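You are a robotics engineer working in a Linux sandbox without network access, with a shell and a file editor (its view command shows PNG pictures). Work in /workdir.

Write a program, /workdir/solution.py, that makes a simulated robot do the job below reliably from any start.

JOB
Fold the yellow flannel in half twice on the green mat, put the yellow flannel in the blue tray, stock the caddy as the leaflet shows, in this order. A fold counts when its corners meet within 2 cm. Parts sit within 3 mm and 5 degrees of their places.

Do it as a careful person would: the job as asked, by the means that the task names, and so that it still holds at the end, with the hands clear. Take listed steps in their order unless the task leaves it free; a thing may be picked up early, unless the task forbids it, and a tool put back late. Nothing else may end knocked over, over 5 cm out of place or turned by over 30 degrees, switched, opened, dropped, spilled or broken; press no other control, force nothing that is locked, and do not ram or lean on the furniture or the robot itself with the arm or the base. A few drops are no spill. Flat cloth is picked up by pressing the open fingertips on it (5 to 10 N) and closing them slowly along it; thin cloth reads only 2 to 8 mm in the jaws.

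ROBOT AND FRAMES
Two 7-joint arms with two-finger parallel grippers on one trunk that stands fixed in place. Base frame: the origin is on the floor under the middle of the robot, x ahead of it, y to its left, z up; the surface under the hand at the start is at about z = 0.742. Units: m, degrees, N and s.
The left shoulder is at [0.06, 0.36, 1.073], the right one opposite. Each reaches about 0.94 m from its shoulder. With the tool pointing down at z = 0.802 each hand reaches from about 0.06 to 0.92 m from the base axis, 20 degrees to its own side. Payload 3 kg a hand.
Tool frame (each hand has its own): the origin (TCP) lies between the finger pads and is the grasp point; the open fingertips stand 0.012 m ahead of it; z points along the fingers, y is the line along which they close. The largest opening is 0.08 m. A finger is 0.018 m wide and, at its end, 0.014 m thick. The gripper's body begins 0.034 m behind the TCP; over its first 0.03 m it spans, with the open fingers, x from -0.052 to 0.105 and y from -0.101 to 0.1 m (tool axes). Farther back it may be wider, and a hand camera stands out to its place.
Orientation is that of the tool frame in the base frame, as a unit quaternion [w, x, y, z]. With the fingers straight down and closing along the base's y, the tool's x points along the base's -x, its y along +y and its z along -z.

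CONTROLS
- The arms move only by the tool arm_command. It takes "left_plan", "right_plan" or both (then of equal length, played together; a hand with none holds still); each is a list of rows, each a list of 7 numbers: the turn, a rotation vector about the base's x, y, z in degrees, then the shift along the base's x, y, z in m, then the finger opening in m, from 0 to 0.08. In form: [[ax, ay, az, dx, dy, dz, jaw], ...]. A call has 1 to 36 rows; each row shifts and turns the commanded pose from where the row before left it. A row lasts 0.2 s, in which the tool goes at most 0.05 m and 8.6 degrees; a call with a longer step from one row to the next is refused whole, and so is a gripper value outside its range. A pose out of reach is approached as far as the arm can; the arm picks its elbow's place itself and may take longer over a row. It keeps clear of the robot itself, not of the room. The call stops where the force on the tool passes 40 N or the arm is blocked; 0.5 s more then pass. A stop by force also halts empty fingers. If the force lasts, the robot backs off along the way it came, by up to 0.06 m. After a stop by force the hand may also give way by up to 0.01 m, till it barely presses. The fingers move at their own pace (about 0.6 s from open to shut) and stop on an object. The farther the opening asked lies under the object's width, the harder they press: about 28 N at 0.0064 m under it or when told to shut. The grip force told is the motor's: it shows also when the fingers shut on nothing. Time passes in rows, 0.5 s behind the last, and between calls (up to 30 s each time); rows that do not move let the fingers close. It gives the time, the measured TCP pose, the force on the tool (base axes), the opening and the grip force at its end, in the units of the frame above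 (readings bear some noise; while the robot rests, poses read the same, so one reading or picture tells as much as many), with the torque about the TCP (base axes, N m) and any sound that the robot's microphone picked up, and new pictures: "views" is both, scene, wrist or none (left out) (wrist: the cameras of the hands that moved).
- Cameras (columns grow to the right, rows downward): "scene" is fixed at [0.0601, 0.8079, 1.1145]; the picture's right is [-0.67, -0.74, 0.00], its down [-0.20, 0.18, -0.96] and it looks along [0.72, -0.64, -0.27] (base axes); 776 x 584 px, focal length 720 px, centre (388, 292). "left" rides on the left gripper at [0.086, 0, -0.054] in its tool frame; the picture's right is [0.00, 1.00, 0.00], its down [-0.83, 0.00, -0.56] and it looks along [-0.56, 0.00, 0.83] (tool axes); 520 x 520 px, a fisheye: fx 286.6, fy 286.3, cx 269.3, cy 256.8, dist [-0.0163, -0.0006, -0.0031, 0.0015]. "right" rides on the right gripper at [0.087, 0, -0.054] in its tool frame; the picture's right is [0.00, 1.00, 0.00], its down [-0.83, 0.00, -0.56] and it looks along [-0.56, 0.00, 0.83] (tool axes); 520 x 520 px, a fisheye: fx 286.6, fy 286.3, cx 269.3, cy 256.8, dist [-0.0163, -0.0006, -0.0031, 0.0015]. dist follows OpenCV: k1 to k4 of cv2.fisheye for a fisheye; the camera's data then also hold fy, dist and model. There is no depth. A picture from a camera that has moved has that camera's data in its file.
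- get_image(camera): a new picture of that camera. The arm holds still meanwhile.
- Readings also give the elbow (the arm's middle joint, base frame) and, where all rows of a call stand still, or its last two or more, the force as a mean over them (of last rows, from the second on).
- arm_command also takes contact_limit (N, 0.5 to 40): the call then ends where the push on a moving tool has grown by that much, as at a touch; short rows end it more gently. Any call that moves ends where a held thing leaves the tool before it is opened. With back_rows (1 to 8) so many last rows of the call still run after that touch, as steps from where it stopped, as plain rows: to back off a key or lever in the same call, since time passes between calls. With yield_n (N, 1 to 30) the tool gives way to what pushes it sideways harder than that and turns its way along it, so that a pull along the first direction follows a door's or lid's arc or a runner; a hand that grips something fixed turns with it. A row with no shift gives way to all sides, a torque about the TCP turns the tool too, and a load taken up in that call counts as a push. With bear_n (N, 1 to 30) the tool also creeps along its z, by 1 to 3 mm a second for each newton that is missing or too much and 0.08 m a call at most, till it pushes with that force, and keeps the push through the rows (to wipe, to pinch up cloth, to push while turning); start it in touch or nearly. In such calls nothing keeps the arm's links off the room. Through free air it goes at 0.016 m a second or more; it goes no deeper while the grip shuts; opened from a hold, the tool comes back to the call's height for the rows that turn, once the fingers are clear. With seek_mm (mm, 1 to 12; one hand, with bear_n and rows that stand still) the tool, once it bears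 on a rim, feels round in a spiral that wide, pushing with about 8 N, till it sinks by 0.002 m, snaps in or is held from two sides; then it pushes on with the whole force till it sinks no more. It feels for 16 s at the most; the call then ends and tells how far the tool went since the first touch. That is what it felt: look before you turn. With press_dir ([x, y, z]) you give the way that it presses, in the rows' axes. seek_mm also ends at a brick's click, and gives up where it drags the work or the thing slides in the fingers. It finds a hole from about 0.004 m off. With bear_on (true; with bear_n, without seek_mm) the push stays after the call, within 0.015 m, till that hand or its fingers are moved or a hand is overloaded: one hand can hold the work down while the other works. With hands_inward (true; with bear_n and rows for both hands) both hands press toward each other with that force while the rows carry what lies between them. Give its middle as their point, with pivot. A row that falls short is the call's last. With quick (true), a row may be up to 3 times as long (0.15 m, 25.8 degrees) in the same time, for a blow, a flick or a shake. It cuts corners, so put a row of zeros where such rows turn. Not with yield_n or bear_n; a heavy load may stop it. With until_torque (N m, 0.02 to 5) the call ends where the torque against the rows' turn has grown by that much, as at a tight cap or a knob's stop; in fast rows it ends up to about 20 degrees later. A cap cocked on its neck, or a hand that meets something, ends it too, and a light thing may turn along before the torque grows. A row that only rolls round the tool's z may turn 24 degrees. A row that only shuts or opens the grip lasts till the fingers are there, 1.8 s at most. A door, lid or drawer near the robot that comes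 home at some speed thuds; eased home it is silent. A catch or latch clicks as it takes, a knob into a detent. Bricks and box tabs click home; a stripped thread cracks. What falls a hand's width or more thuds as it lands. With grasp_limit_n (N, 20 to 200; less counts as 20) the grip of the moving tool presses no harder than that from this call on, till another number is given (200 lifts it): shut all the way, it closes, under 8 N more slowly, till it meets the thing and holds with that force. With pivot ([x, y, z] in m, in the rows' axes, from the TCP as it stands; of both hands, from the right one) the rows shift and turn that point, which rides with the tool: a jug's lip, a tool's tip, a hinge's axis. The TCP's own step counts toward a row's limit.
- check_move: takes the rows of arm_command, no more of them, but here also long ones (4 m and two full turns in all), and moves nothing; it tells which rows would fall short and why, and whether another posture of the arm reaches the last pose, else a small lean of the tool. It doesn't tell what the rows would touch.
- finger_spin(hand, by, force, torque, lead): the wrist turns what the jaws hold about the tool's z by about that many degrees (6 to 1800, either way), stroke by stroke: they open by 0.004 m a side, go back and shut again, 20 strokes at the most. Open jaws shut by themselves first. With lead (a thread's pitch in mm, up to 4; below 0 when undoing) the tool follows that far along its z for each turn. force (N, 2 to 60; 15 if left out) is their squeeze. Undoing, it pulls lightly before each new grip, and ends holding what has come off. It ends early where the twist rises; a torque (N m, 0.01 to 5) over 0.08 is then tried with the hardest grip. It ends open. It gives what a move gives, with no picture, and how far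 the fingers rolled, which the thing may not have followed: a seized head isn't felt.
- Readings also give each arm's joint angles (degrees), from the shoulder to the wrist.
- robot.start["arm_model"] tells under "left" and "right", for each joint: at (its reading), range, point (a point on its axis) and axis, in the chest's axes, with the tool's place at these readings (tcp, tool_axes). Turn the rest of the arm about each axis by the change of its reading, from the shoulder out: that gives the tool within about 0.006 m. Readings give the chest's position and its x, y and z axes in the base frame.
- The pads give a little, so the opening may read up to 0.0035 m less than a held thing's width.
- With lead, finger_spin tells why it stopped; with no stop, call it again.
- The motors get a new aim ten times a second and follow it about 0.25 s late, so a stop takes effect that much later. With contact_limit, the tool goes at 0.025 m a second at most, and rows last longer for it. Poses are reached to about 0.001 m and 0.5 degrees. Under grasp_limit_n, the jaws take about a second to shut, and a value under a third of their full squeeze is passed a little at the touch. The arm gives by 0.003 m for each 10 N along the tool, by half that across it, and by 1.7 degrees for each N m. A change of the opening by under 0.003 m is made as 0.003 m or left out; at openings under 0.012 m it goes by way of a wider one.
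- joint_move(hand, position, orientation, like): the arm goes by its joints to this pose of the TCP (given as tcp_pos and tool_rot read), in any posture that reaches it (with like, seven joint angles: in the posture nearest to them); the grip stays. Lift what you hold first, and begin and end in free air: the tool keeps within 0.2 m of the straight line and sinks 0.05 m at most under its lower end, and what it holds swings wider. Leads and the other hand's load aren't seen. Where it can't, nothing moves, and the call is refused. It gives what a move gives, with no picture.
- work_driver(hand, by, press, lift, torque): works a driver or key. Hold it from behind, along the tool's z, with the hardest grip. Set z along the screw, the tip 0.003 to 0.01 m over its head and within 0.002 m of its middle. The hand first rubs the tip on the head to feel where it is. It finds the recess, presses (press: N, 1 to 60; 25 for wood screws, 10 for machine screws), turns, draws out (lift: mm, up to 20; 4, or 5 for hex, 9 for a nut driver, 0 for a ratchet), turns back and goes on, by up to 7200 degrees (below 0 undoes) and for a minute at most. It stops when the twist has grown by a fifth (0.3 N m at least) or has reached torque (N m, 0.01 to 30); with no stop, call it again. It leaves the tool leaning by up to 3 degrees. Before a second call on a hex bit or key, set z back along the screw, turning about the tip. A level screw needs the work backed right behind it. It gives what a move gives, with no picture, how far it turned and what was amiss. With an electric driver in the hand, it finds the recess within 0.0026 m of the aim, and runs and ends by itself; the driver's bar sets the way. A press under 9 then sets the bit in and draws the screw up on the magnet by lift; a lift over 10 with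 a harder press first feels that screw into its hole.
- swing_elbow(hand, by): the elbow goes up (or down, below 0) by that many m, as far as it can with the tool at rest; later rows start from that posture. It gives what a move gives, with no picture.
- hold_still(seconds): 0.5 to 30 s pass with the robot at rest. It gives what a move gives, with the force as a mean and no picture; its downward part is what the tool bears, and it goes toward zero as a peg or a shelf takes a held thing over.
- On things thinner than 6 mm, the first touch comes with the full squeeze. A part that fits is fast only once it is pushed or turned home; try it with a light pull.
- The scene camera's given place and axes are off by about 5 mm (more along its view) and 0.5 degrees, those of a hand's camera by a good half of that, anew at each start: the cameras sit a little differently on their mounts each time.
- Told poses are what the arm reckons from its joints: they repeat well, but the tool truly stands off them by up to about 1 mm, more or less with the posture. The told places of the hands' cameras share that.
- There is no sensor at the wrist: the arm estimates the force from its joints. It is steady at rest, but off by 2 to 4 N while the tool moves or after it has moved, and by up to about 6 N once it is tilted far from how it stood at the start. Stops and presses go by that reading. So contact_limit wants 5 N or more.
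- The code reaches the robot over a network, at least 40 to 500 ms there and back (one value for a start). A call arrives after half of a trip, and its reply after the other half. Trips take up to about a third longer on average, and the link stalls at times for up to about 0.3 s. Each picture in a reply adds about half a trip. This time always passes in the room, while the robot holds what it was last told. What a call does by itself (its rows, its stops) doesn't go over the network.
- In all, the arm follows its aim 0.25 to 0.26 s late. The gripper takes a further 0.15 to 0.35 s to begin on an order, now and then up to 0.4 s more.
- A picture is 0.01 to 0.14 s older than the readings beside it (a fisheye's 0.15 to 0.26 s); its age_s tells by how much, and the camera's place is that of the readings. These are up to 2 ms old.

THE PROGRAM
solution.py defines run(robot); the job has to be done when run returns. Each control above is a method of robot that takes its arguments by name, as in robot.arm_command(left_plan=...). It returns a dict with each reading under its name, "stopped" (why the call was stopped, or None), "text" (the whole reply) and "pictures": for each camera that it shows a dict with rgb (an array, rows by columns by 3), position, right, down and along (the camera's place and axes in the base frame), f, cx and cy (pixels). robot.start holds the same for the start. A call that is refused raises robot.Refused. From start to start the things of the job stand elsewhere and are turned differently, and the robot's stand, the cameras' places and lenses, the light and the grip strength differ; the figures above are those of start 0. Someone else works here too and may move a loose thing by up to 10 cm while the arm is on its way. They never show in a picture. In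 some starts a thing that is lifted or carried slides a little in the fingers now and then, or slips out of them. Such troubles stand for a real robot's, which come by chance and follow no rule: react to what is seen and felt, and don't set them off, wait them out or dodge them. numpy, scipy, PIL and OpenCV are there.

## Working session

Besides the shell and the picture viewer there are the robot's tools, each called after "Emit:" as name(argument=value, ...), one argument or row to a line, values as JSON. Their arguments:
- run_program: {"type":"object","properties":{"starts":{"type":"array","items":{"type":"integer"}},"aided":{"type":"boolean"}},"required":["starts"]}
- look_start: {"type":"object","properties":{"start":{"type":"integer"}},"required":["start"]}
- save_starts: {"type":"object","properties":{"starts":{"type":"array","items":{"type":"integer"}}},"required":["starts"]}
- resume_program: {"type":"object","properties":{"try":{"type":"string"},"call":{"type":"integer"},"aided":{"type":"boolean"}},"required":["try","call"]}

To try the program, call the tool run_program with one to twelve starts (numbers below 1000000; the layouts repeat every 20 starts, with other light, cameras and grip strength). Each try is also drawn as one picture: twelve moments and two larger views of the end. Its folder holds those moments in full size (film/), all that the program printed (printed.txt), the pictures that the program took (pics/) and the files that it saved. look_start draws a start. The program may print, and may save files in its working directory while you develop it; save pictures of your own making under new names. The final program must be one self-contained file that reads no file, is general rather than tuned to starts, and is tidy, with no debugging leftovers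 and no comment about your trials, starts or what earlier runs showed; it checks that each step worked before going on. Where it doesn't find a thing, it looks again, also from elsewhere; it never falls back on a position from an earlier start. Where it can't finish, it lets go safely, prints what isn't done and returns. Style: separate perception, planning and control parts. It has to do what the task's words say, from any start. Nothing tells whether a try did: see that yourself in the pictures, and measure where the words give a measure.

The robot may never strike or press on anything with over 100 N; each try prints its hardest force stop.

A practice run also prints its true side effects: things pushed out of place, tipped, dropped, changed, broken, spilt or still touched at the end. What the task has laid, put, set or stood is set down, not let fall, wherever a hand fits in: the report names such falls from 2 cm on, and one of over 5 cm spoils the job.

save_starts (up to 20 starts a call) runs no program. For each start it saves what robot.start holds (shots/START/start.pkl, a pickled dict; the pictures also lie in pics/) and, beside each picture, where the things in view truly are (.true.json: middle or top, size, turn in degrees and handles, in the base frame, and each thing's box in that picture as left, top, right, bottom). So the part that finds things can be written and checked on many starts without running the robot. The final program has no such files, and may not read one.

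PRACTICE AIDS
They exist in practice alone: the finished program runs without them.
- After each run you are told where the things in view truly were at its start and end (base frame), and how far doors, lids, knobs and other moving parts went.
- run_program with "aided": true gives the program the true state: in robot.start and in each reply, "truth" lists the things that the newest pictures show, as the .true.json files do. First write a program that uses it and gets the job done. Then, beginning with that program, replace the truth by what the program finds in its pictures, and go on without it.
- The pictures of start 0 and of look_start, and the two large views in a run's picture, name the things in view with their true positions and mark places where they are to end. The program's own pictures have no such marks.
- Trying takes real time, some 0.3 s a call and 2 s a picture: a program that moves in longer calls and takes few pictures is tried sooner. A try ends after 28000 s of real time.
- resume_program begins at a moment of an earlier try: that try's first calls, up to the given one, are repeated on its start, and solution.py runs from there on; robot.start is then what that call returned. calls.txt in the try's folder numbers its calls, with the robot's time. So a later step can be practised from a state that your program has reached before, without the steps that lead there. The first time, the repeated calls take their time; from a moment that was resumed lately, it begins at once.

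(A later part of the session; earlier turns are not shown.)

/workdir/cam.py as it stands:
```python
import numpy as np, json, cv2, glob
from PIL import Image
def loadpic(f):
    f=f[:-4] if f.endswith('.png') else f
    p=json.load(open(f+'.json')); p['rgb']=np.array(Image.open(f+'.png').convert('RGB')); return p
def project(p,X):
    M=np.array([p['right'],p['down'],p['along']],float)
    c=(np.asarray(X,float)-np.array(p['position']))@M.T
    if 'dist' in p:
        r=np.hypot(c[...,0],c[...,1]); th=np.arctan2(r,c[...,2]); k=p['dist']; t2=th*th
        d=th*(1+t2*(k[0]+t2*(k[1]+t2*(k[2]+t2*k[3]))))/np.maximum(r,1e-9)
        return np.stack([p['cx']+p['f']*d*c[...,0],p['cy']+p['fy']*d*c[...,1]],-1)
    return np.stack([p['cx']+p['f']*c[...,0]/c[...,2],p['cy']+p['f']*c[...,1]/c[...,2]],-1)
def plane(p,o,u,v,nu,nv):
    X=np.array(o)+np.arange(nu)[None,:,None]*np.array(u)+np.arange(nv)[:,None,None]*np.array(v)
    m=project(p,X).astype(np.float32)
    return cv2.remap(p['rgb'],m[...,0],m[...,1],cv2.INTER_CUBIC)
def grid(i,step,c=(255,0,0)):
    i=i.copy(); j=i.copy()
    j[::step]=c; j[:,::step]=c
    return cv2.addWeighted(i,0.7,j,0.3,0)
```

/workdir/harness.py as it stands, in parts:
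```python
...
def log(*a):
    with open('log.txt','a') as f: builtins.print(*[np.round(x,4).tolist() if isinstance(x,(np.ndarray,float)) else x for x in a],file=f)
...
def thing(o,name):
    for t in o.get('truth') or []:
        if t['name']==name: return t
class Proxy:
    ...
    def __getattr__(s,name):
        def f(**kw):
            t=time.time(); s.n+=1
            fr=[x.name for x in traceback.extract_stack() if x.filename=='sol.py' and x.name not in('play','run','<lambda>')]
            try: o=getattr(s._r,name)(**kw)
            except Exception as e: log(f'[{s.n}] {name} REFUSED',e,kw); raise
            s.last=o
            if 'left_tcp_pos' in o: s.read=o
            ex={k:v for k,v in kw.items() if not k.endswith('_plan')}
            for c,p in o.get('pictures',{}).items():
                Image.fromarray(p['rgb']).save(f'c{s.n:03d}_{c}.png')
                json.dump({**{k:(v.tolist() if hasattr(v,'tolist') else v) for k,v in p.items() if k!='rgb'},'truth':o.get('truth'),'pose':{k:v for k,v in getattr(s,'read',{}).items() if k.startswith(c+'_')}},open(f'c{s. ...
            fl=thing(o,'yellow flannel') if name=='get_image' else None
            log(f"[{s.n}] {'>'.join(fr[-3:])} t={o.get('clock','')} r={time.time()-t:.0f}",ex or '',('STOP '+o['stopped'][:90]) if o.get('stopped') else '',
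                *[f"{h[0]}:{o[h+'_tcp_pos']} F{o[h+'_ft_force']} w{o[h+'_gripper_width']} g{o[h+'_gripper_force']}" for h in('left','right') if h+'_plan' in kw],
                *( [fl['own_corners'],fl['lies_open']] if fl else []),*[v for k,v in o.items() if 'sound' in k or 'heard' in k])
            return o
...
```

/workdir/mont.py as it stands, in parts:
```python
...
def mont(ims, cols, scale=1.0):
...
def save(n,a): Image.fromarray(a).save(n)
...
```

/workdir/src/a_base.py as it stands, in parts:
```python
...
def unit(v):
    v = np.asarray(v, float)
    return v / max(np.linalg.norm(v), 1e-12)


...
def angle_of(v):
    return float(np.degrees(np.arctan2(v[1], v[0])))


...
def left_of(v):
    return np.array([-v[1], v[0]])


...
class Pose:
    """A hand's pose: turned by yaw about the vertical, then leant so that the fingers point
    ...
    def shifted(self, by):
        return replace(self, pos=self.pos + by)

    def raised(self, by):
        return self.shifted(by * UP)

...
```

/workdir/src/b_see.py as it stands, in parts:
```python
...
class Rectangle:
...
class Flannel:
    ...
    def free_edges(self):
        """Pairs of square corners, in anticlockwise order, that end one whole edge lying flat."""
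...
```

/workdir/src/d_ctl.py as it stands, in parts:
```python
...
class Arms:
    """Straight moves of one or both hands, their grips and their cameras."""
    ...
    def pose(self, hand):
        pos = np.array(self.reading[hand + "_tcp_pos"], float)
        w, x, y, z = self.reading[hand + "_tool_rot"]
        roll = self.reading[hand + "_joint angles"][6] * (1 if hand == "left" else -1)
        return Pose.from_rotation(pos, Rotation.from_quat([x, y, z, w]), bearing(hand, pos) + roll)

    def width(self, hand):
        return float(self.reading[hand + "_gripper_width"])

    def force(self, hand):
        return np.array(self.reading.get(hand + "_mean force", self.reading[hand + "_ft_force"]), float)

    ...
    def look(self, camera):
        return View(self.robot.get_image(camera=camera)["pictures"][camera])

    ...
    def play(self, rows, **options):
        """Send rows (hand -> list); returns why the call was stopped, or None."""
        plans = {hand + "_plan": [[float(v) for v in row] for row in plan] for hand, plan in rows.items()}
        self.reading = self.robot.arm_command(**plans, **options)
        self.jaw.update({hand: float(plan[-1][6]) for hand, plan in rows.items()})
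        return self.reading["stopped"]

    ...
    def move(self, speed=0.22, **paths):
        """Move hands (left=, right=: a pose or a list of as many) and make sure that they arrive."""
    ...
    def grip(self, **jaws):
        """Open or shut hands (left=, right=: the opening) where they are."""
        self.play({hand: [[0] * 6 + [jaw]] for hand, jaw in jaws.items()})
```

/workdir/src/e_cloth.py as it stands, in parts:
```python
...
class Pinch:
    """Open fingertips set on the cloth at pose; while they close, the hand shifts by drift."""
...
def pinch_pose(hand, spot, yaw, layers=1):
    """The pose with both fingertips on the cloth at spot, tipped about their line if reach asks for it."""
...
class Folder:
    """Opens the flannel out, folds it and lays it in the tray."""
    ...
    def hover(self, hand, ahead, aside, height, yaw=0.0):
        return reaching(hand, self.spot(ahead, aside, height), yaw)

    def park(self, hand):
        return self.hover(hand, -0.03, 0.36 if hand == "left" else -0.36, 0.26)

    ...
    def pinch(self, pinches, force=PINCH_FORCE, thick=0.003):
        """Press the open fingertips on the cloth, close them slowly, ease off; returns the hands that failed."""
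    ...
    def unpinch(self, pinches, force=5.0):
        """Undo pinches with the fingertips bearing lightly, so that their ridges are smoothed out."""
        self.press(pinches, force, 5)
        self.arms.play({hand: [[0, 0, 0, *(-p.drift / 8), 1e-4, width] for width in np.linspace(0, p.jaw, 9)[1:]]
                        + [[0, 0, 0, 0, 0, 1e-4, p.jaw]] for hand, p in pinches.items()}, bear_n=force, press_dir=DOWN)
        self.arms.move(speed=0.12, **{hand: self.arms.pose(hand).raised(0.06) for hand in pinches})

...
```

View /workdir/v/a.png

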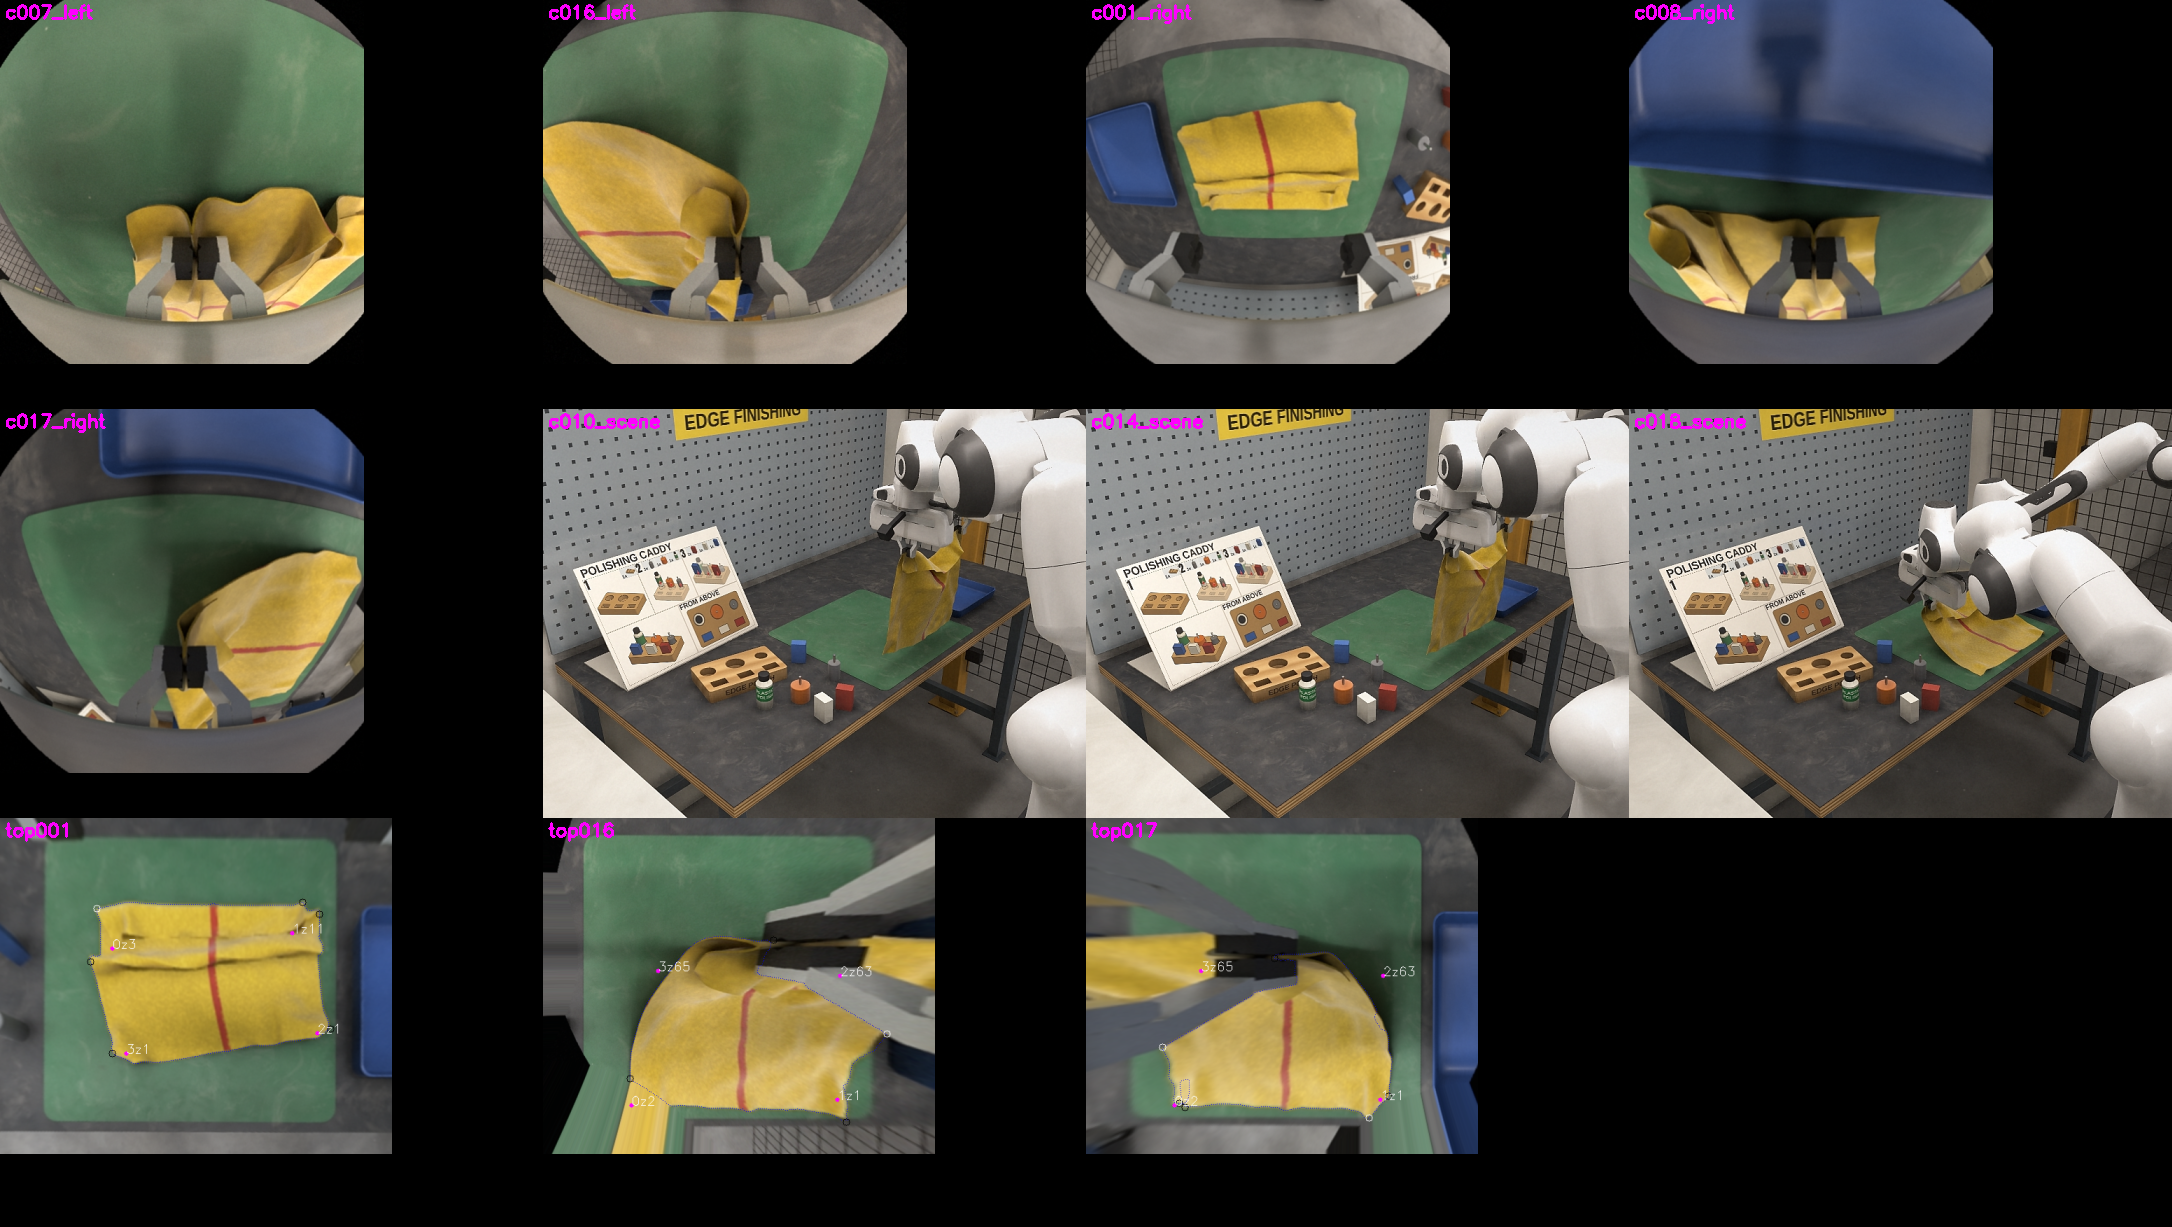

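```bash
cd /workdir; cat > zoom.py <<'E'
from cam import *; from mont import *
import sys
def zoom(f,c,half=0.05,z=0.744,step=0.00025):
    p=loadpic(f); n=int(2*half/step)
    i=plane(p,[c[0]+half,c[1]+half,z],[0,-step,0],[-step,0,0],n,n)
    for t in p.get('truth') or []:
        for k,q in enumerate(t.get('own_corners',[])):
            u=(int((c[1]+half-q[1])/step),int((c[0]+half-q[0])/step)); cv2.circle(i,u,3,(255,0,255),-1); cv2.putText(i,f'{k}z{int((q[2]-.742)*1000)}',u,0,0.5,(255,255,255),1)
    return i
E
python3 - <<'E'
from zoom import *
d='runs/013_start16/'
sc=np.array(Image.open(d+'c014_scene.png'))[180:380,460:660]
ims=[zoom(d+'c001_right',(0.66,-0.04)),zoom(d+'c001_right',(0.69,-0.3)),zoom(d+'c017_right',(0.59,-0.27)),zoom(d+'c016_left',(0.59,-0.27)),zoom(d+'c017_right',(0.59,0.01)),cv2.resize(sc,(400,400),interpolation=cv2.INTER_CUBIC)]
ims+=[cv2.resize(np.array(Image.open(d+n+'.png'))[240:440,170:370],(400,400),interpolation=cv2.INTER_CUBIC) for n in('c007_left','c008_right')]
save('v/a.png',mont(ims,4))
E
```

```text
(no output)
```

View /workdir/v/a.png

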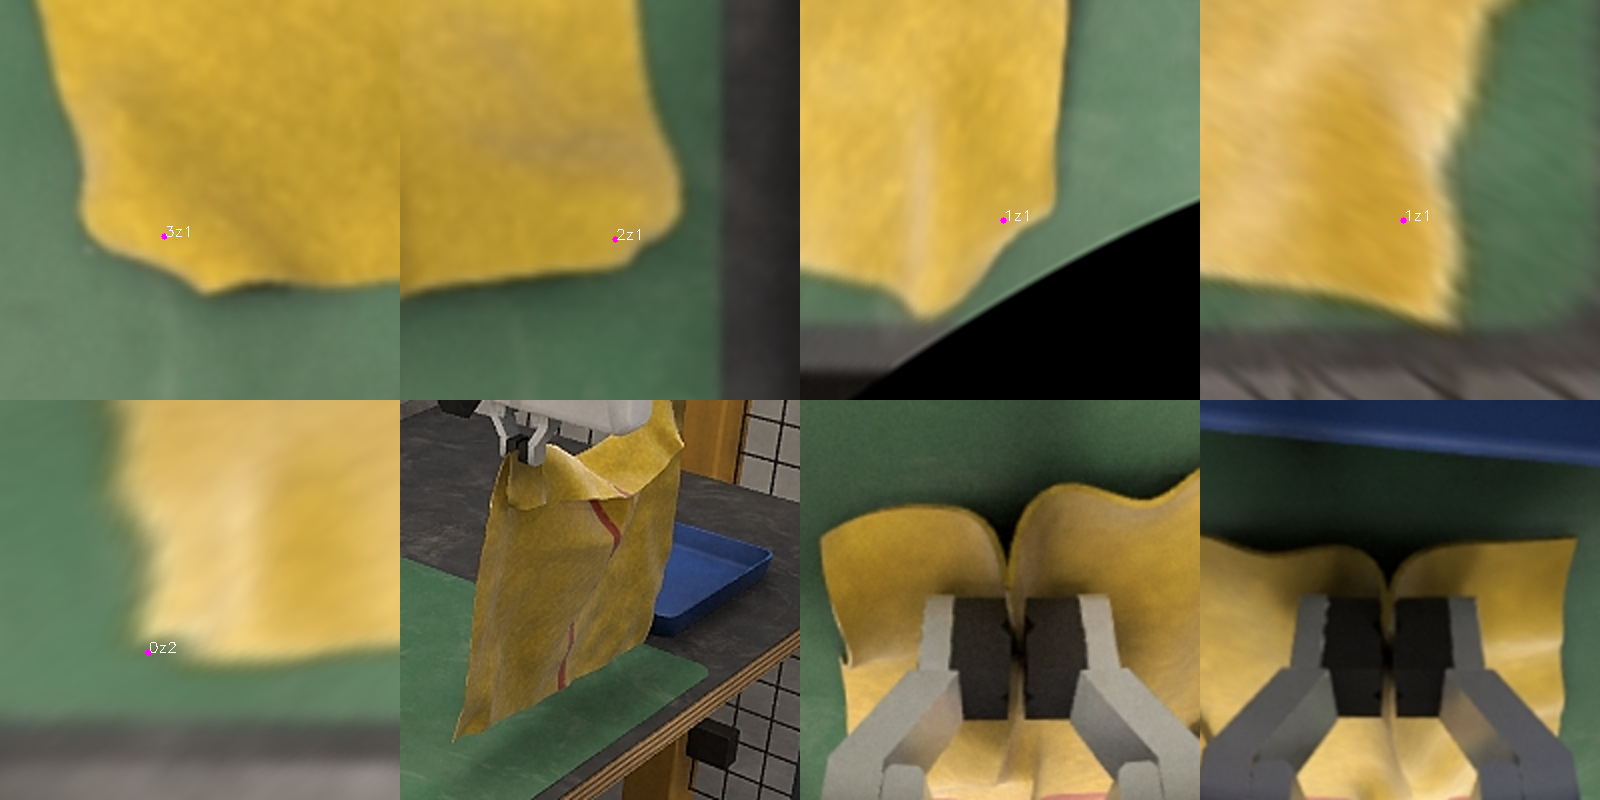

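```bash
cd /workdir; tail -8 runs/013_start16/calls.txt; cat > solution.py <<'E'
import sys; sys.path.insert(0,'/workdir')
import harness, numpy as np
from harness import log
def f(m,p):
    A=m.Arms(p); mat=m.Rectangle(np.array([0.758,-0.12]),np.array([0.41,0.42]),0); F=m.Folder(A,mat)
    A.jaw={'left':0,'right':0}
    def both(a,h,s): return dict(left=F.hover('left',a,s,h,-90),right=F.hover('right',a,-s,h,90))
    def path(st,s):
        b=[both(a,h,s) for a,h in st]; return {h:[x[h] for x in b] for h in m.HANDS}
    for k in range(5):
        A.play({'left':[[0,0,0,0,0.003,0,0],[0]*7,[0]*7],'right':[[0,0,0,0,-0.003,0,0],[0]*7,[0]*7]})
        log('span',np.linalg.norm(A.pose('left').pos-A.pose('right').pos),A.force('left'),A.force('right'),A.width('left'),A.width('right'))
        if A.force('right')[1]-A.force('left')[1]>7: break
    s=np.linalg.norm(A.pose('left').pos-A.pose('right').pos)/2-0.003
    A.move(speed=0.13,**path([(-0.035,0.30),(-0.035,0.22),(0.1,0.19),(0.25,0.11),(0.16,0.14)],s))
    fl={h:F.see(h) for h in m.HANDS}
    A.look('scene')
    tr=np.array(harness.thing(p.last,'yellow flannel')['own_corners'])
    L,R=tr[0,:2],tr[1,:2]
    t=m.unit(R-L); n=m.left_of(t); mid=(L+R)/2
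    P={'left':m.Pinch(m.Pose(m.at(mid-s*t+0.06*n,0.76),-90),0.042,0.021*n),'right':m.Pinch(m.Pose(m.at(mid+s*t+0.06*n,0.76),90),0.042,0.021*n)}
    A.move(speed=0.1,**{h:[q.pose.shifted(m.at(-0.025*n,0.05)),q.pose.shifted(m.at(-0.025*n,0.025)),q.pose.raised(0.004)] for h,q in P.items()})
    A.look('scene')
    F.unpinch(P)
    A.jaw['right']=0.08
    A.move(left=[A.pose('left').raised(0.08),F.park('left')],right=[A.pose('right').raised(0.08),F.hover('right',0.08,0,0.22)])
    F.see('right')
def run(robot): harness.run(robot,f)
E
```

```text
69 136.9 s arm_command
70 139.1 s arm_command
71 141.3 s arm_command
72 141.4 s get_image
73 146.0 s arm_command
74 146.1 s get_image
75 146.7 s get_image
76 147.3 s get_image
```

Emit:
resume_program(
  try="013_start16",
  call=71,
  aided=true,
)

```text
start 16: the program ran to its end; ended at 169 s after 16 calls; force stops 0; side effects: none; picture: runs/014_start16/film.png
truly, at the start (base frame, m): yellow flannel middle [0.71, -0.179, 0.763], its own corners [[0.667, -0.08, 0.743], [0.755, -0.17, 0.743], [0.656, -0.277, 0.743], [0.766, -0.172, 0.773]], 20% lying open; green mat top [0.758, -0.12, 0.742], turned -90.0 degrees; tray top [0.728, -0.46, 0.744], turned -90.0 degrees; polishing caddy middle [0.844, 0.282, 0.756], turned -105.0 degrees; polish bottle middle [0.718, 0.316, 0.783], turned -35.0 degrees; large felt bob middle [0.679, 0.244, 0.771], turned -51.0 degrees; small felt bob middle [0.682, 0.125, 0.773], turned 137.0 degrees; compound bar middle [0.593, 0.26, 0.767], turned -9.0 degrees; compound bar middle [0.585, 0.2, 0.767], turned 28.0 degrees; compound bar middle [0.796, 0.129, 0.767], turned -141.0 degrees; blue tray middle [0.728, -0.46, 0.755], turned -90.0 degrees
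truly, at the end (base frame, m): yellow flannel middle [0.648, -0.13, 0.747], its own corners [[0.594, 0.024, 0.743], [0.587, -0.288, 0.743], [0.571, -0.268, 0.743], [0.588, 0.012, 0.743]], 43% lying open; green mat top [0.758, -0.12, 0.742], turned -90.0 degrees; tray top [0.728, -0.46, 0.744], turned -90.0 degrees; polishing caddy middle [0.844, 0.282, 0.756], turned -105.0 degrees; polish bottle middle [0.718, 0.316, 0.783], turned -35.0 degrees; large felt bob middle [0.679, 0.244, 0.771], turned -51.0 degrees; small felt bob middle [0.682, 0.125, 0.773], turned 137.0 degrees; compound bar middle [0.593, 0.26, 0.767], turned -9.0 degrees; compound bar middle [0.585, 0.2, 0.767], turned 28.0 degrees; compound bar middle [0.796, 0.129, 0.767], turned -141.0 degrees; blue tray middle [0.728, -0.46, 0.755], turned -90.0 degrees
```

```bash
cd /workdir; cat > lg.sh <<'E'
#!/bin/bash
cut -c1-${2:-250} /workdir/runs/$1*/log.txt | sed -E "s/, 'press_dir.*\]\}/}/; s/ r=[0-9]+//; s/\{'camera': (.*)\}/\1/; s/, /,/g"
E
chmod +x lg.sh; ./lg.sh 014; python3 - <<'E'
from zoom import *
import glob
d='runs/014_start16/'
ims=[np.array(Image.open(f))[:,:] for f in sorted(glob.glob(d+'top*.png'))]
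ims+=[cv2.resize(np.array(Image.open(f))[250:450,420:680],None,fx=2.15,fy=2.15,interpolation=cv2.INTER_CUBIC) for f in sorted(glob.glob(d+'c*scene.png'))]
save('v/a.png',mont(ims,3))
E
```

```text
[1]  t=143.7   l:[0.6024,-0.0277,1.042] F[-0.1,0.3,-0.1] w0.0026 g4.4 r:[0.6029,-0.2789,1.0421] F[0.7,1.9,0.9] w0.0023 g34.3
span 0.2512 [0.03,0.24,-0.17] [0.11,2.84,0.32] 0.0026 0.0023
[2]  t=144.9   l:[0.6026,-0.0251,1.0418] F[0.0,0.5,0.0] w0.0026 g4.7 r:[0.6029,-0.2823,1.042] F[0.7,2.3,0.2] w0.0023 g33.8
span 0.2572 [0.01,0.48,-0.03] [0.71,2.22,0.2] 0.0026 0.0023
[3]  t=146.2   l:[0.6025,-0.0216,1.0415] F[-0.5,-0.3,0.1] w0.0026 g4.1 r:[0.6029,-0.2849,1.0423] F[1.0,1.9,0.9] w0.0023 g33.6
span 0.2633 [-0.53,-0.13,0.0] [0.99,1.82,0.93] 0.0026 0.0023
[4]  t=147.3   l:[0.6027,-0.0186,1.0415] F[-0.7,-0.6,-0.5] w0.0026 g4.2 r:[0.6031,-0.2881,1.0423] F[-0.2,2.6,0.0] w0.0023 g34.5
span 0.2695 [-0.77,-0.51,-0.49] [-0.31,2.46,-0.1] 0.0026 0.0023
[5]  t=148.6   l:[0.6027,-0.0157,1.0424] F[-1.1,-0.7,-0.8] w0.0026 g4.3 r:[0.6029,-0.2916,1.042] F[-2.6,2.4,-0.5] w0.0023 g33.7
span 0.2759 [-1.13,-0.67,-0.9] [-2.51,2.4,-0.39] 0.0026 0.0023
[6] move t=154.9   l:[0.713,-0.0098,0.8817] F[0.3,1.1,-0.1] w0.0026 g4.2 r:[0.7133,-0.2795,0.8829] F[-0.2,1.5,-0.3] w0.0023 g34.1
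[7] see>look t= 'left'  [[0.594,0.024,0.743],[0.587,-0.286,0.743],[0.708,-0.29,0.83],[0.712,0.004,0.836]] 0.46
[8] see>look t= 'right'  [[0.594,0.024,0.743],[0.587,-0.286,0.743],[0.707,-0.29,0.83],[0.712,0.004,0.835]] 0.46
[9] look t= 'scene'  [[0.594,0.024,0.743],[0.587,-0.286,0.743],[0.707,-0.29,0.83],[0.712,0.004,0.836]] 0.45
[10] move t=159.2   l:[0.6527,0.0029,0.7637] F[-0.1,0.9,0.9] w0.0026 g4.6 r:[0.6478,-0.2675,0.7641] F[1.4,0.0,1.2] w0.0023 g33.7
[11] look t= 'scene'  [[0.594,0.024,0.743],[0.588,-0.287,0.743],[0.616,-0.277,0.764],[0.628,0.01,0.744]] 0.41
[12] unpinch>press t=161.2 {'bear_n': 5.0}  l:[0.6527,0.0029,0.7582] F[-0.1,1.0,2.4] w0.0026 g4.1 r:[0.6481,-0.2669,0.762] F[1.8,0.2,3.7] w0.0023 g33.5
[13] unpinch t=163.6 {'bear_n': 5.0}  l:[0.6331,0.0034,0.7565] F[1.7,0.9,4.2] w0.0421 g0.0 r:[0.6275,-0.2669,0.7577] F[2.3,0.9,5.6] w0.0419 g0.0
[14] unpinch>move t=164.8   l:[0.6316,0.0036,0.8127] F[0.0,0.3,-0.5] w0.0421 g0.0 r:[0.6263,-0.2671,0.8151] F[1.6,2.1,-0.3] w0.0419 g0.0
[15] move t=169.0   l:[0.5224,0.2146,1.0028] F[-0.4,1.1,-0.3] w0.0421 g0.0 r:[0.6344,-0.1455,0.9625] F[0.2,1.2,0.7] w0.0798 g0.0
[16] see>look t= 'right'  [[0.594,0.024,0.743],[0.587,-0.288,0.743],[0.571,-0.268,0.743],[0.588,0.012,0.743]] 0.43
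```

View /workdir/v/a.png

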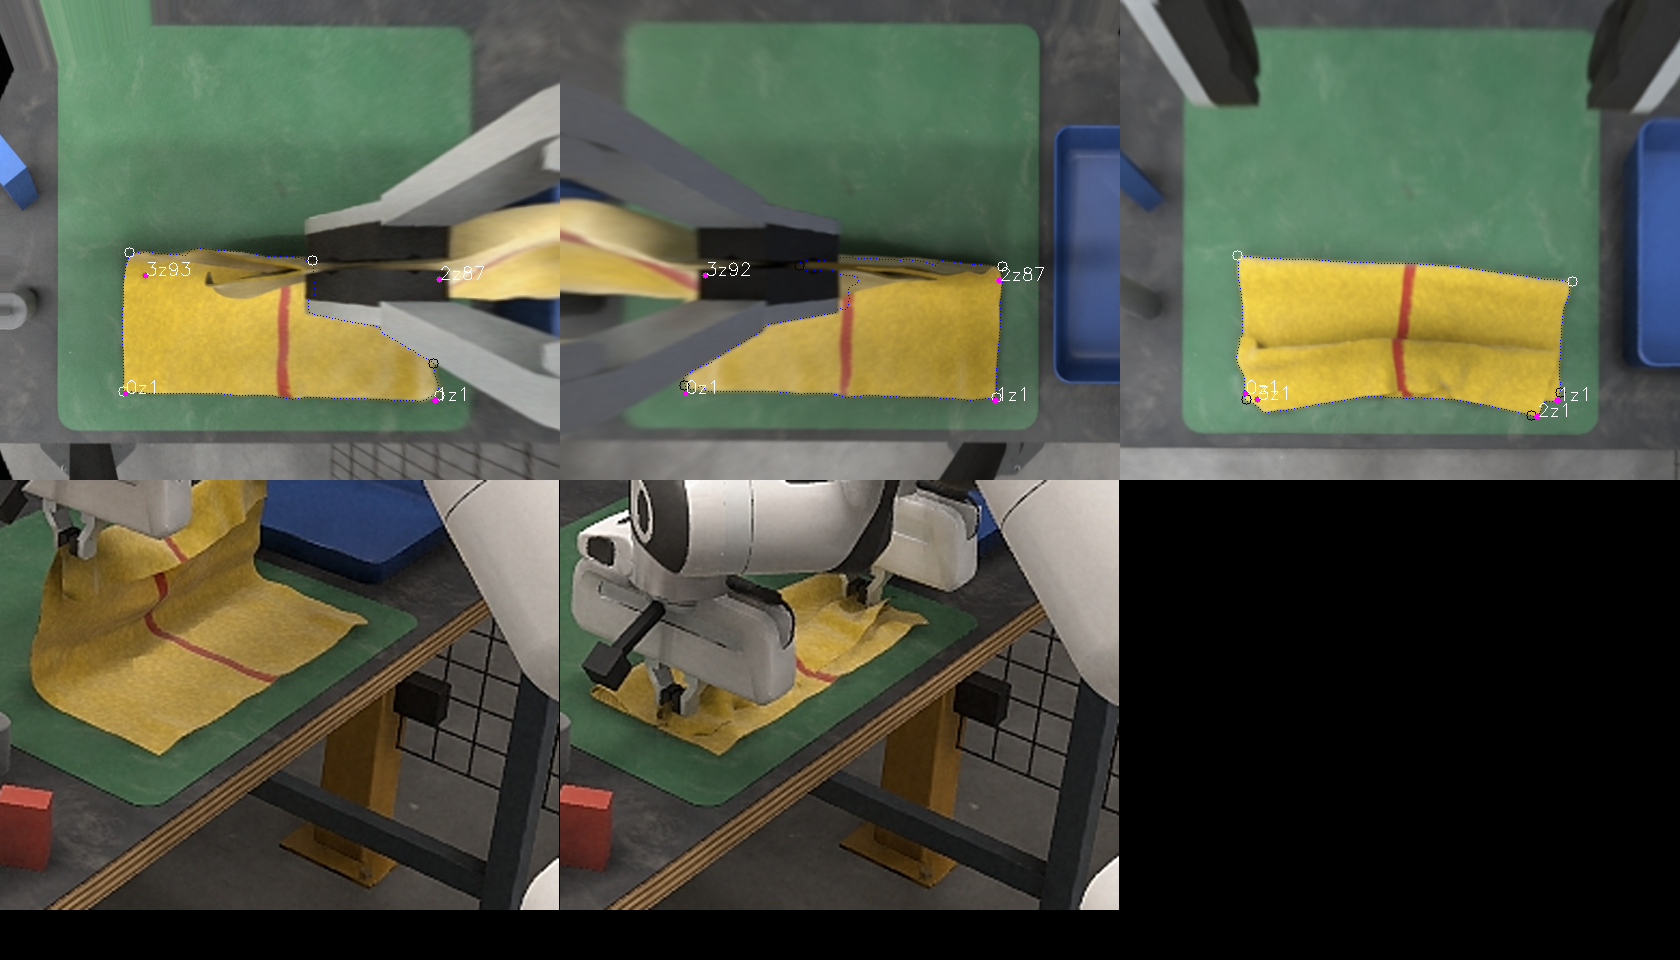

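```bash
cd /workdir; cat > solution.py <<'E'
import sys; sys.path.insert(0,'/workdir')
import harness, numpy as np
from harness import log
def f(m,p):
    A=m.Arms(p); mat=m.Rectangle(np.array([0.758,-0.12]),np.array([0.41,0.42]),0); F=m.Folder(A,mat)
    A.jaw={'left':0,'right':0}
    def both(a,h,s): return dict(left=F.hover('left',a,s,h,-90),right=F.hover('right',a,-s,h,90))
    def path(st,s):
        b=[both(a,h,s) for a,h in st]; return {h:[x[h] for x in b] for h in m.HANDS}
    def survey():
        A.jaw['right']=0.08
        A.move(left=[A.pose('left').raised(0.08),F.park('left')],right=[A.pose('right').raised(0.08),F.hover('right',0.08,0,0.24)])
        return F.see('right')
    def span(): return np.linalg.norm(A.pose('left').pos-A.pose('right').pos)/2
    s=span()
    A.move(speed=0.13,**path([(0.25,0.11),(0.28,0.05)],s))
    A.grip(left=0.04,right=0.04)
    fl=survey()
    tr=np.array(harness.thing(p.last,'yellow flannel')['own_corners'])
    log('edges',[(a.tip,b.tip) for a,b in fl.free_edges()])
    L,R=tr[0,:2],tr[1,:2]
    t=m.unit(R-L); n=m.left_of(t); y=m.angle_of(t)
    P={'left':m.Pinch(m.pinch_pose('left',L+0.02*t+0.155*n,y),0.05),'right':m.Pinch(m.pinch_pose('right',R-0.02*t+0.155*n,y+180),0.05)}
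    A.move(**{h:q.pose.raised(0.14) for h,q in P.items()})
    log('failed',F.pinch(P))
    s=span()
    A.move(speed=0.15,**path([(0.14,0.1),(0.05,0.19),(-0.03,0.19)],s))
    A.look('scene')
    A.move(speed=0.12,**path([(-0.03,0.12),(0.08,0.09),(0.17,0.03),(0.18,0.02)],s))
    A.look('scene')
    A.grip(left=0.02,right=0.02)
    A.move(speed=0.1,**path([(0.215,0.022)],s))
    fl=survey()
    c=fl.middle; log('mid',c)
    P={'right':m.Pinch(m.pinch_pose('right',c,0,2),0.06)}
    A.move(**{h:q.pose.raised(0.14) for h,q in P.items()})
    log('failed',F.pinch(P))
    A.look('right')
    A.move(speed=0.12,right=[A.pose('right').raised(0.17),F.hover('right',0.06,0,0.19,90)])
    A.look('scene')
    A.move(speed=0.12,right=[F.hover('right',a,0,h,90) for a,h in[(-0.03,0.19),(-0.03,0.12),(0.08,0.09),(0.18,0.03),(0.19,0.025)]])
    A.look('scene')
    A.grip(right=0.025)
    A.move(speed=0.1,right=F.hover('right',0.225,0,0.027,90))
    survey()
def run(robot): harness.run(robot,f)
E
```

```text
(no output)
```

Emit:
resume_program(
  try="014_start16",
  call=77,
  aided=true,
)

```text
start 16: the program ran to its end; ended at 225 s after 32 calls; force stops 0; side effects: none; picture: runs/015_start16/film.png
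truly, at the start (base frame, m): yellow flannel middle [0.71, -0.179, 0.763], its own corners [[0.667, -0.08, 0.743], [0.755, -0.17, 0.743], [0.656, -0.277, 0.743], [0.766, -0.172, 0.773]], 20% lying open; green mat top [0.758, -0.12, 0.742], turned -90.0 degrees; tray top [0.728, -0.46, 0.744], turned -90.0 degrees; polishing caddy middle [0.844, 0.282, 0.756], turned -105.0 degrees; polish bottle middle [0.718, 0.316, 0.783], turned -35.0 degrees; large felt bob middle [0.679, 0.244, 0.771], turned -51.0 degrees; small felt bob middle [0.682, 0.125, 0.773], turned 137.0 degrees; compound bar middle [0.593, 0.26, 0.767], turned -9.0 degrees; compound bar middle [0.585, 0.2, 0.767], turned 28.0 degrees; compound bar middle [0.796, 0.129, 0.767], turned -141.0 degrees; blue tray middle [0.728, -0.46, 0.755], turned -90.0 degrees
truly, at the end (base frame, m): yellow flannel middle [0.656, -0.132, 0.754], its own corners [[0.614, -0.233, 0.743], [0.611, -0.215, 0.747], [0.667, -0.115, 0.743], [0.64, -0.054, 0.749]], 29% lying open; green mat top [0.758, -0.12, 0.742], turned -90.0 degrees; tray top [0.728, -0.46, 0.744], turned -90.0 degrees; polishing caddy middle [0.844, 0.282, 0.756], turned -105.0 degrees; polish bottle middle [0.718, 0.316, 0.783], turned -35.0 degrees; large felt bob middle [0.679, 0.244, 0.771], turned -51.0 degrees; small felt bob middle [0.682, 0.125, 0.773], turned 137.0 degrees; compound bar middle [0.593, 0.26, 0.767], turned -9.0 degrees; compound bar middle [0.585, 0.2, 0.767], turned 28.0 degrees; compound bar middle [0.796, 0.129, 0.767], turned -141.0 degrees; blue tray middle [0.728, -0.46, 0.755], turned -90.0 degrees
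```

```bash
cd /workdir; ./lg.sh 015 200 | grep -v '^\[[0-9]*\] \(survey>\)\?move'; python3 - <<'E'
from zoom import *
import glob
d='runs/015_start16/'
ims=[np.array(Image.open(f))[:,:] for f in sorted(glob.glob(d+'top*.png'))]
ims+=[cv2.resize(np.array(Image.open(f))[230:450,420:700],None,fx=2,fy=2,interpolation=cv2.INTER_CUBIC) for f in sorted(glob.glob(d+'c*scene.png'))]
save('v/a.png',mont(ims,4,0.85))
E
```

```text
[2] grip t=158.7   l:[0.8322,-0.0106,0.7922] F[-1.2,1.1,0.4] w0.0398 g0.0 r:[0.8328,-0.28,0.7911] F[-0.5,-0.1,-1.2] w0.0403 g0.0
[4] see>look t= 'right'  [[0.609,0.03,0.743],[0.593,-0.285,0.743],[0.8,-0.292,0.745],[0.822,0.005,0.745]] 0.82
edges []
[6] pinch>move t=169.3   l:[0.7625,-0.0024,0.7598] F[0.5,1.7,0.5] w0.0497 g0.1 r:[0.7484,-0.2722,0.7583] F[0.4,0.5,-0.5] w0.0499 g0.0
[7] pinch>press t=171.1 {'bear_n': 9.0}  l:[0.7626,-0.0028,0.7562] F[-2.8,3.4,8.3] w0.0502 g1.3 r:[0.7484,-0.2722,0.7564] F[-4.6,-1.0,9.7] w0.0499 g0.0
share left -0.8058
share right -0.057
[8] pinch>level t=172.7 {'bear_n': 9.0}  l:[0.7635,-0.0027,0.7563] F[-3.9,2.6,8.7] w0.0491 g0.0 r:[0.7484,-0.2722,0.7564] F[-4.2,-1.1,9.0] w0.0499 g0.0
share left 0.5848
share right -0.057
[9] pinch t=181.7 {'bear_n': 9.0}  l:[0.7648,-0.003,0.7561] F[1.5,1.6,8.6] w0.0018 g34.4 r:[0.751,-0.2719,0.7565] F[1.0,2.0,8.1] w0.0049 g5.2
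[10] pinch t=183.7   l:[0.7622,-0.0027,0.7626] F[0.2,1.0,-0.7] w0.0016 g33.6 r:[0.7484,-0.2723,0.7641] F[-0.6,0.7,-1.4] w0.0023 g34.7
failed []
[12] look t= 'scene'  [[0.541,0.019,0.781],[0.545,-0.282,0.781],[0.551,-0.297,0.776],[0.551,-0.001,0.788]] 0.11
[14] look t= 'scene'  [[0.591,0.02,0.743],[0.589,-0.293,0.743],[0.591,-0.302,0.743],[0.59,0.013,0.743]] 0.47
[15] grip t=192.4   l:[0.7331,-0.0101,0.7631] F[0.2,0.8,0.5] w0.0195 g0.0 r:[0.7329,-0.2798,0.7626] F[-1.4,1.4,-0.5] w0.0203 g0.0
[18] see>look t= 'right'  [[0.591,0.02,0.743],[0.589,-0.293,0.743],[0.591,-0.302,0.743],[0.59,0.013,0.743]] 0.5
mid [0.667,-0.1412]
[20] pinch>move t=200.6   r:[0.6676,-0.1414,0.7616] F[0.2,1.2,-0.3] w0.0601 g0.1
[21] pinch>press t=202.4 {'bear_n': 9.0}  r:[0.668,-0.1409,0.7571] F[-2.9,-0.4,8.8] w0.0601 g0.1
share right -0.3003
[22] pinch t=206.0 {'bear_n': 9.0}  r:[0.6688,-0.1406,0.757] F[1.8,1.5,7.5] w0.0021 g33.7
[23] pinch t=208.0   r:[0.6674,-0.1412,0.7653] F[0.1,1.6,-0.3] w0.0021 g33.2
failed []
[24] look t= 'right'  [[0.593,-0.007,0.746],[0.591,-0.266,0.744],[0.591,-0.302,0.743],[0.59,0.013,0.743]] 0.45
[26] look t= 'scene'  [[0.573,-0.21,0.785],[0.599,-0.201,0.79],[0.718,-0.185,0.743],[0.683,-0.042,0.743]] 0.17
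[28] look t= 'scene'  [[0.614,-0.232,0.743],[0.611,-0.215,0.747],[0.667,-0.115,0.743],[0.64,-0.054,0.749]] 0.26
[29] grip t=219.2   r:[0.7424,-0.1449,0.7671] F[-1.2,0.1,0.4] w0.0252 g0.0
[32] see>look t= 'right'  [[0.614,-0.233,0.743],[0.611,-0.215,0.747],[0.667,-0.115,0.743],[0.64,-0.054,0.749]] 0.29
```

View /workdir/v/a.png

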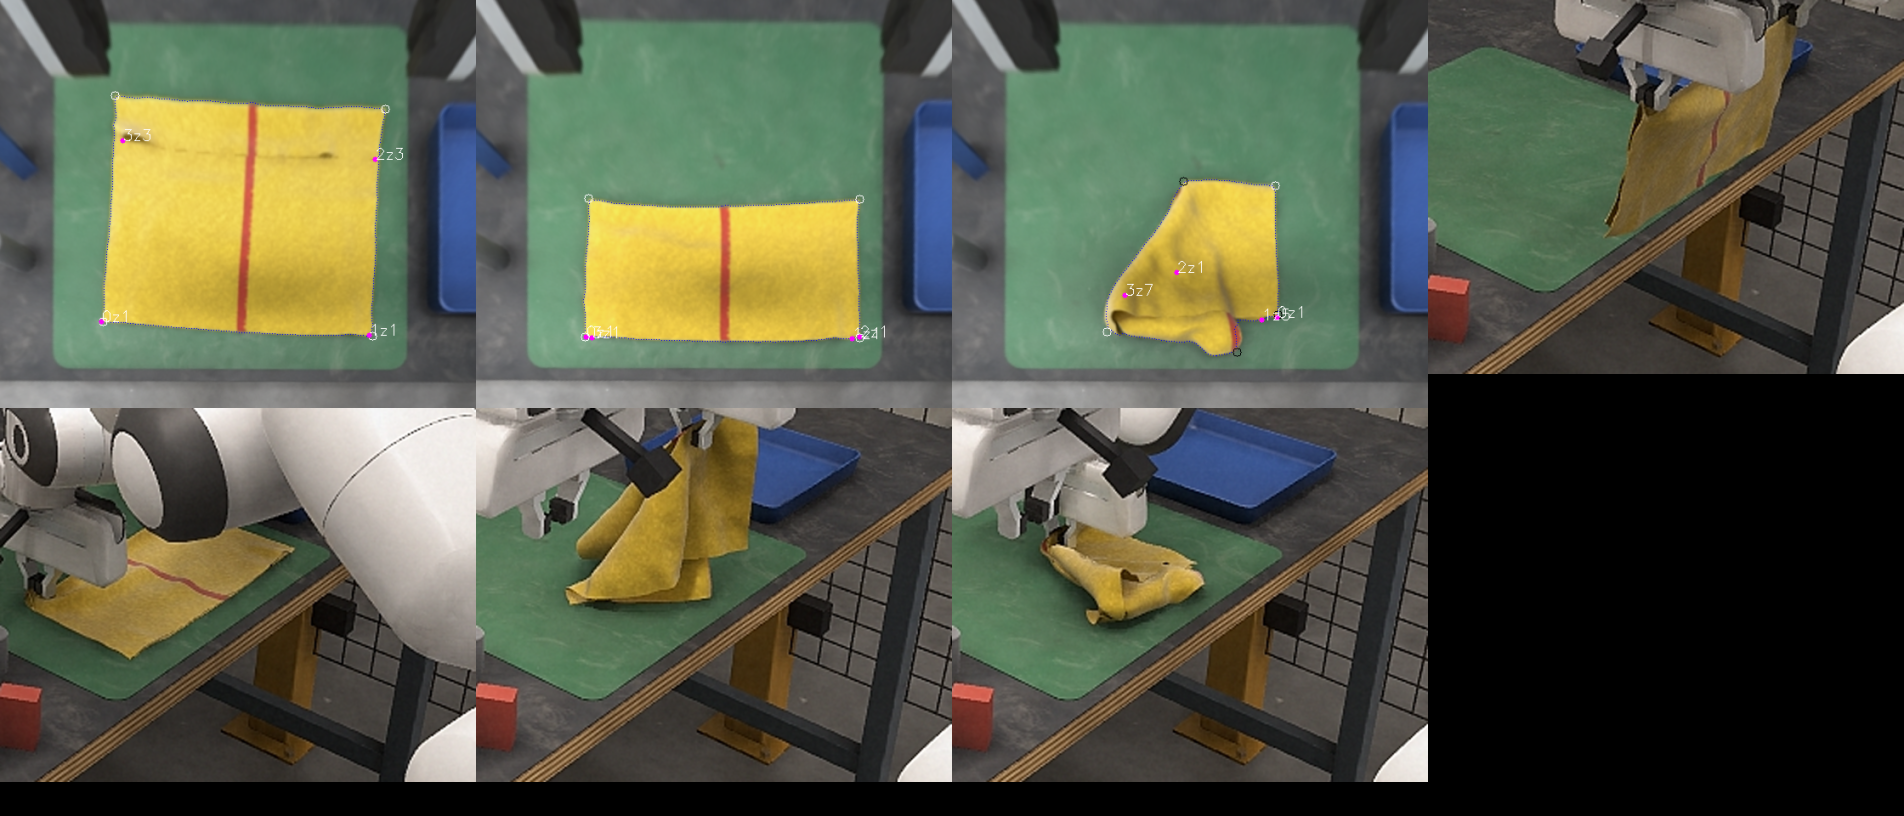

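```bash
cd /workdir; sed -n 92,96p runs/015_start16/calls.txt; cat > solution.py <<'E'
import sys; sys.path.insert(0,'/workdir')
import harness, numpy as np
from harness import log
def f(m,p):
    A=m.Arms(p); mat=m.Rectangle(np.array([0.758,-0.12]),np.array([0.41,0.42]),0); F=m.Folder(A,mat)
    def survey():
        A.jaw['right']=0.08
        A.move(right=[A.pose('right').raised(0.08),F.hover('right',0.08,0,0.24)])
        return F.see('right')
    c=np.array([0.667,-0.1412]); sp=np.array([0.732,-0.1412])
    P={'right':m.Pinch(m.pinch_pose('right',sp,0,2),0.06)}
    A.move(**{h:q.pose.raised(0.14) for h,q in P.items()})
    log('failed',F.pinch(P))
    A.look('right'); A.look('scene')
    A.grip(right=0.02)
    A.move(right=[A.pose('right').raised(0.05),m.Pose(m.at(c,0.81))])
    A.look('right')
    P={'right':m.Pinch(m.pinch_pose('right',c,0,2),0.04)}
    log('failed',F.pinch(P,6))
    A.look('right')
    A.move(speed=0.1,right=[A.pose('right').raised(0.18)])
    A.look('scene')
    A.move(speed=0.12,right=[F.hover('right',0.06,0,0.19,90)])
    A.look('scene')
    A.move(speed=0.12,right=[F.hover('right',a,0,h,90) for a,h in[(-0.03,0.19),(-0.03,0.12),(0.08,0.09),(0.18,0.03),(0.19,0.025)]])
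    A.look('scene')
    A.grip(right=0.025)
    A.move(speed=0.1,right=F.hover('right',0.225,0,0.027,90))
    survey()
def run(robot): harness.run(robot,f)
E
```

```text
92 192.4 s arm_command
93 193.7 s arm_command
94 197.1 s arm_command
95 197.2 s get_image
96 199.0 s arm_command
```

Emit:
resume_program(
  try="015_start16",
  call=94,
  aided=true,
)

```text
start 16: the program ran to its end; ended at 247 s after 27 calls; force stops 0; side effects: none; picture: runs/016_start16/film.png
truly, at the start (base frame, m): yellow flannel middle [0.71, -0.179, 0.763], its own corners [[0.667, -0.08, 0.743], [0.755, -0.17, 0.743], [0.656, -0.277, 0.743], [0.766, -0.172, 0.773]], 20% lying open; green mat top [0.758, -0.12, 0.742], turned -90.0 degrees; tray top [0.728, -0.46, 0.744], turned -90.0 degrees; polishing caddy middle [0.844, 0.282, 0.756], turned -105.0 degrees; polish bottle middle [0.718, 0.316, 0.783], turned -35.0 degrees; large felt bob middle [0.679, 0.244, 0.771], turned -51.0 degrees; small felt bob middle [0.682, 0.125, 0.773], turned 137.0 degrees; compound bar middle [0.593, 0.26, 0.767], turned -9.0 degrees; compound bar middle [0.585, 0.2, 0.767], turned 28.0 degrees; compound bar middle [0.796, 0.129, 0.767], turned -141.0 degrees; blue tray middle [0.728, -0.46, 0.755], turned -90.0 degrees
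truly, at the end (base frame, m): yellow flannel middle [0.671, -0.131, 0.761], its own corners [[0.622, -0.227, 0.743], [0.62, -0.212, 0.746], [0.669, -0.221, 0.743], [0.688, -0.059, 0.747]], 24% lying open; green mat top [0.758, -0.12, 0.742], turned -90.0 degrees; tray top [0.728, -0.46, 0.744], turned -90.0 degrees; polishing caddy middle [0.844, 0.282, 0.756], turned -105.0 degrees; polish bottle middle [0.718, 0.316, 0.783], turned -35.0 degrees; large felt bob middle [0.679, 0.244, 0.771], turned -51.0 degrees; small felt bob middle [0.682, 0.125, 0.773], turned 137.0 degrees; compound bar middle [0.593, 0.26, 0.767], turned -9.0 degrees; compound bar middle [0.585, 0.2, 0.767], turned 28.0 degrees; compound bar middle [0.796, 0.129, 0.767], turned -141.0 degrees; blue tray middle [0.728, -0.46, 0.755], turned -90.0 degrees
```

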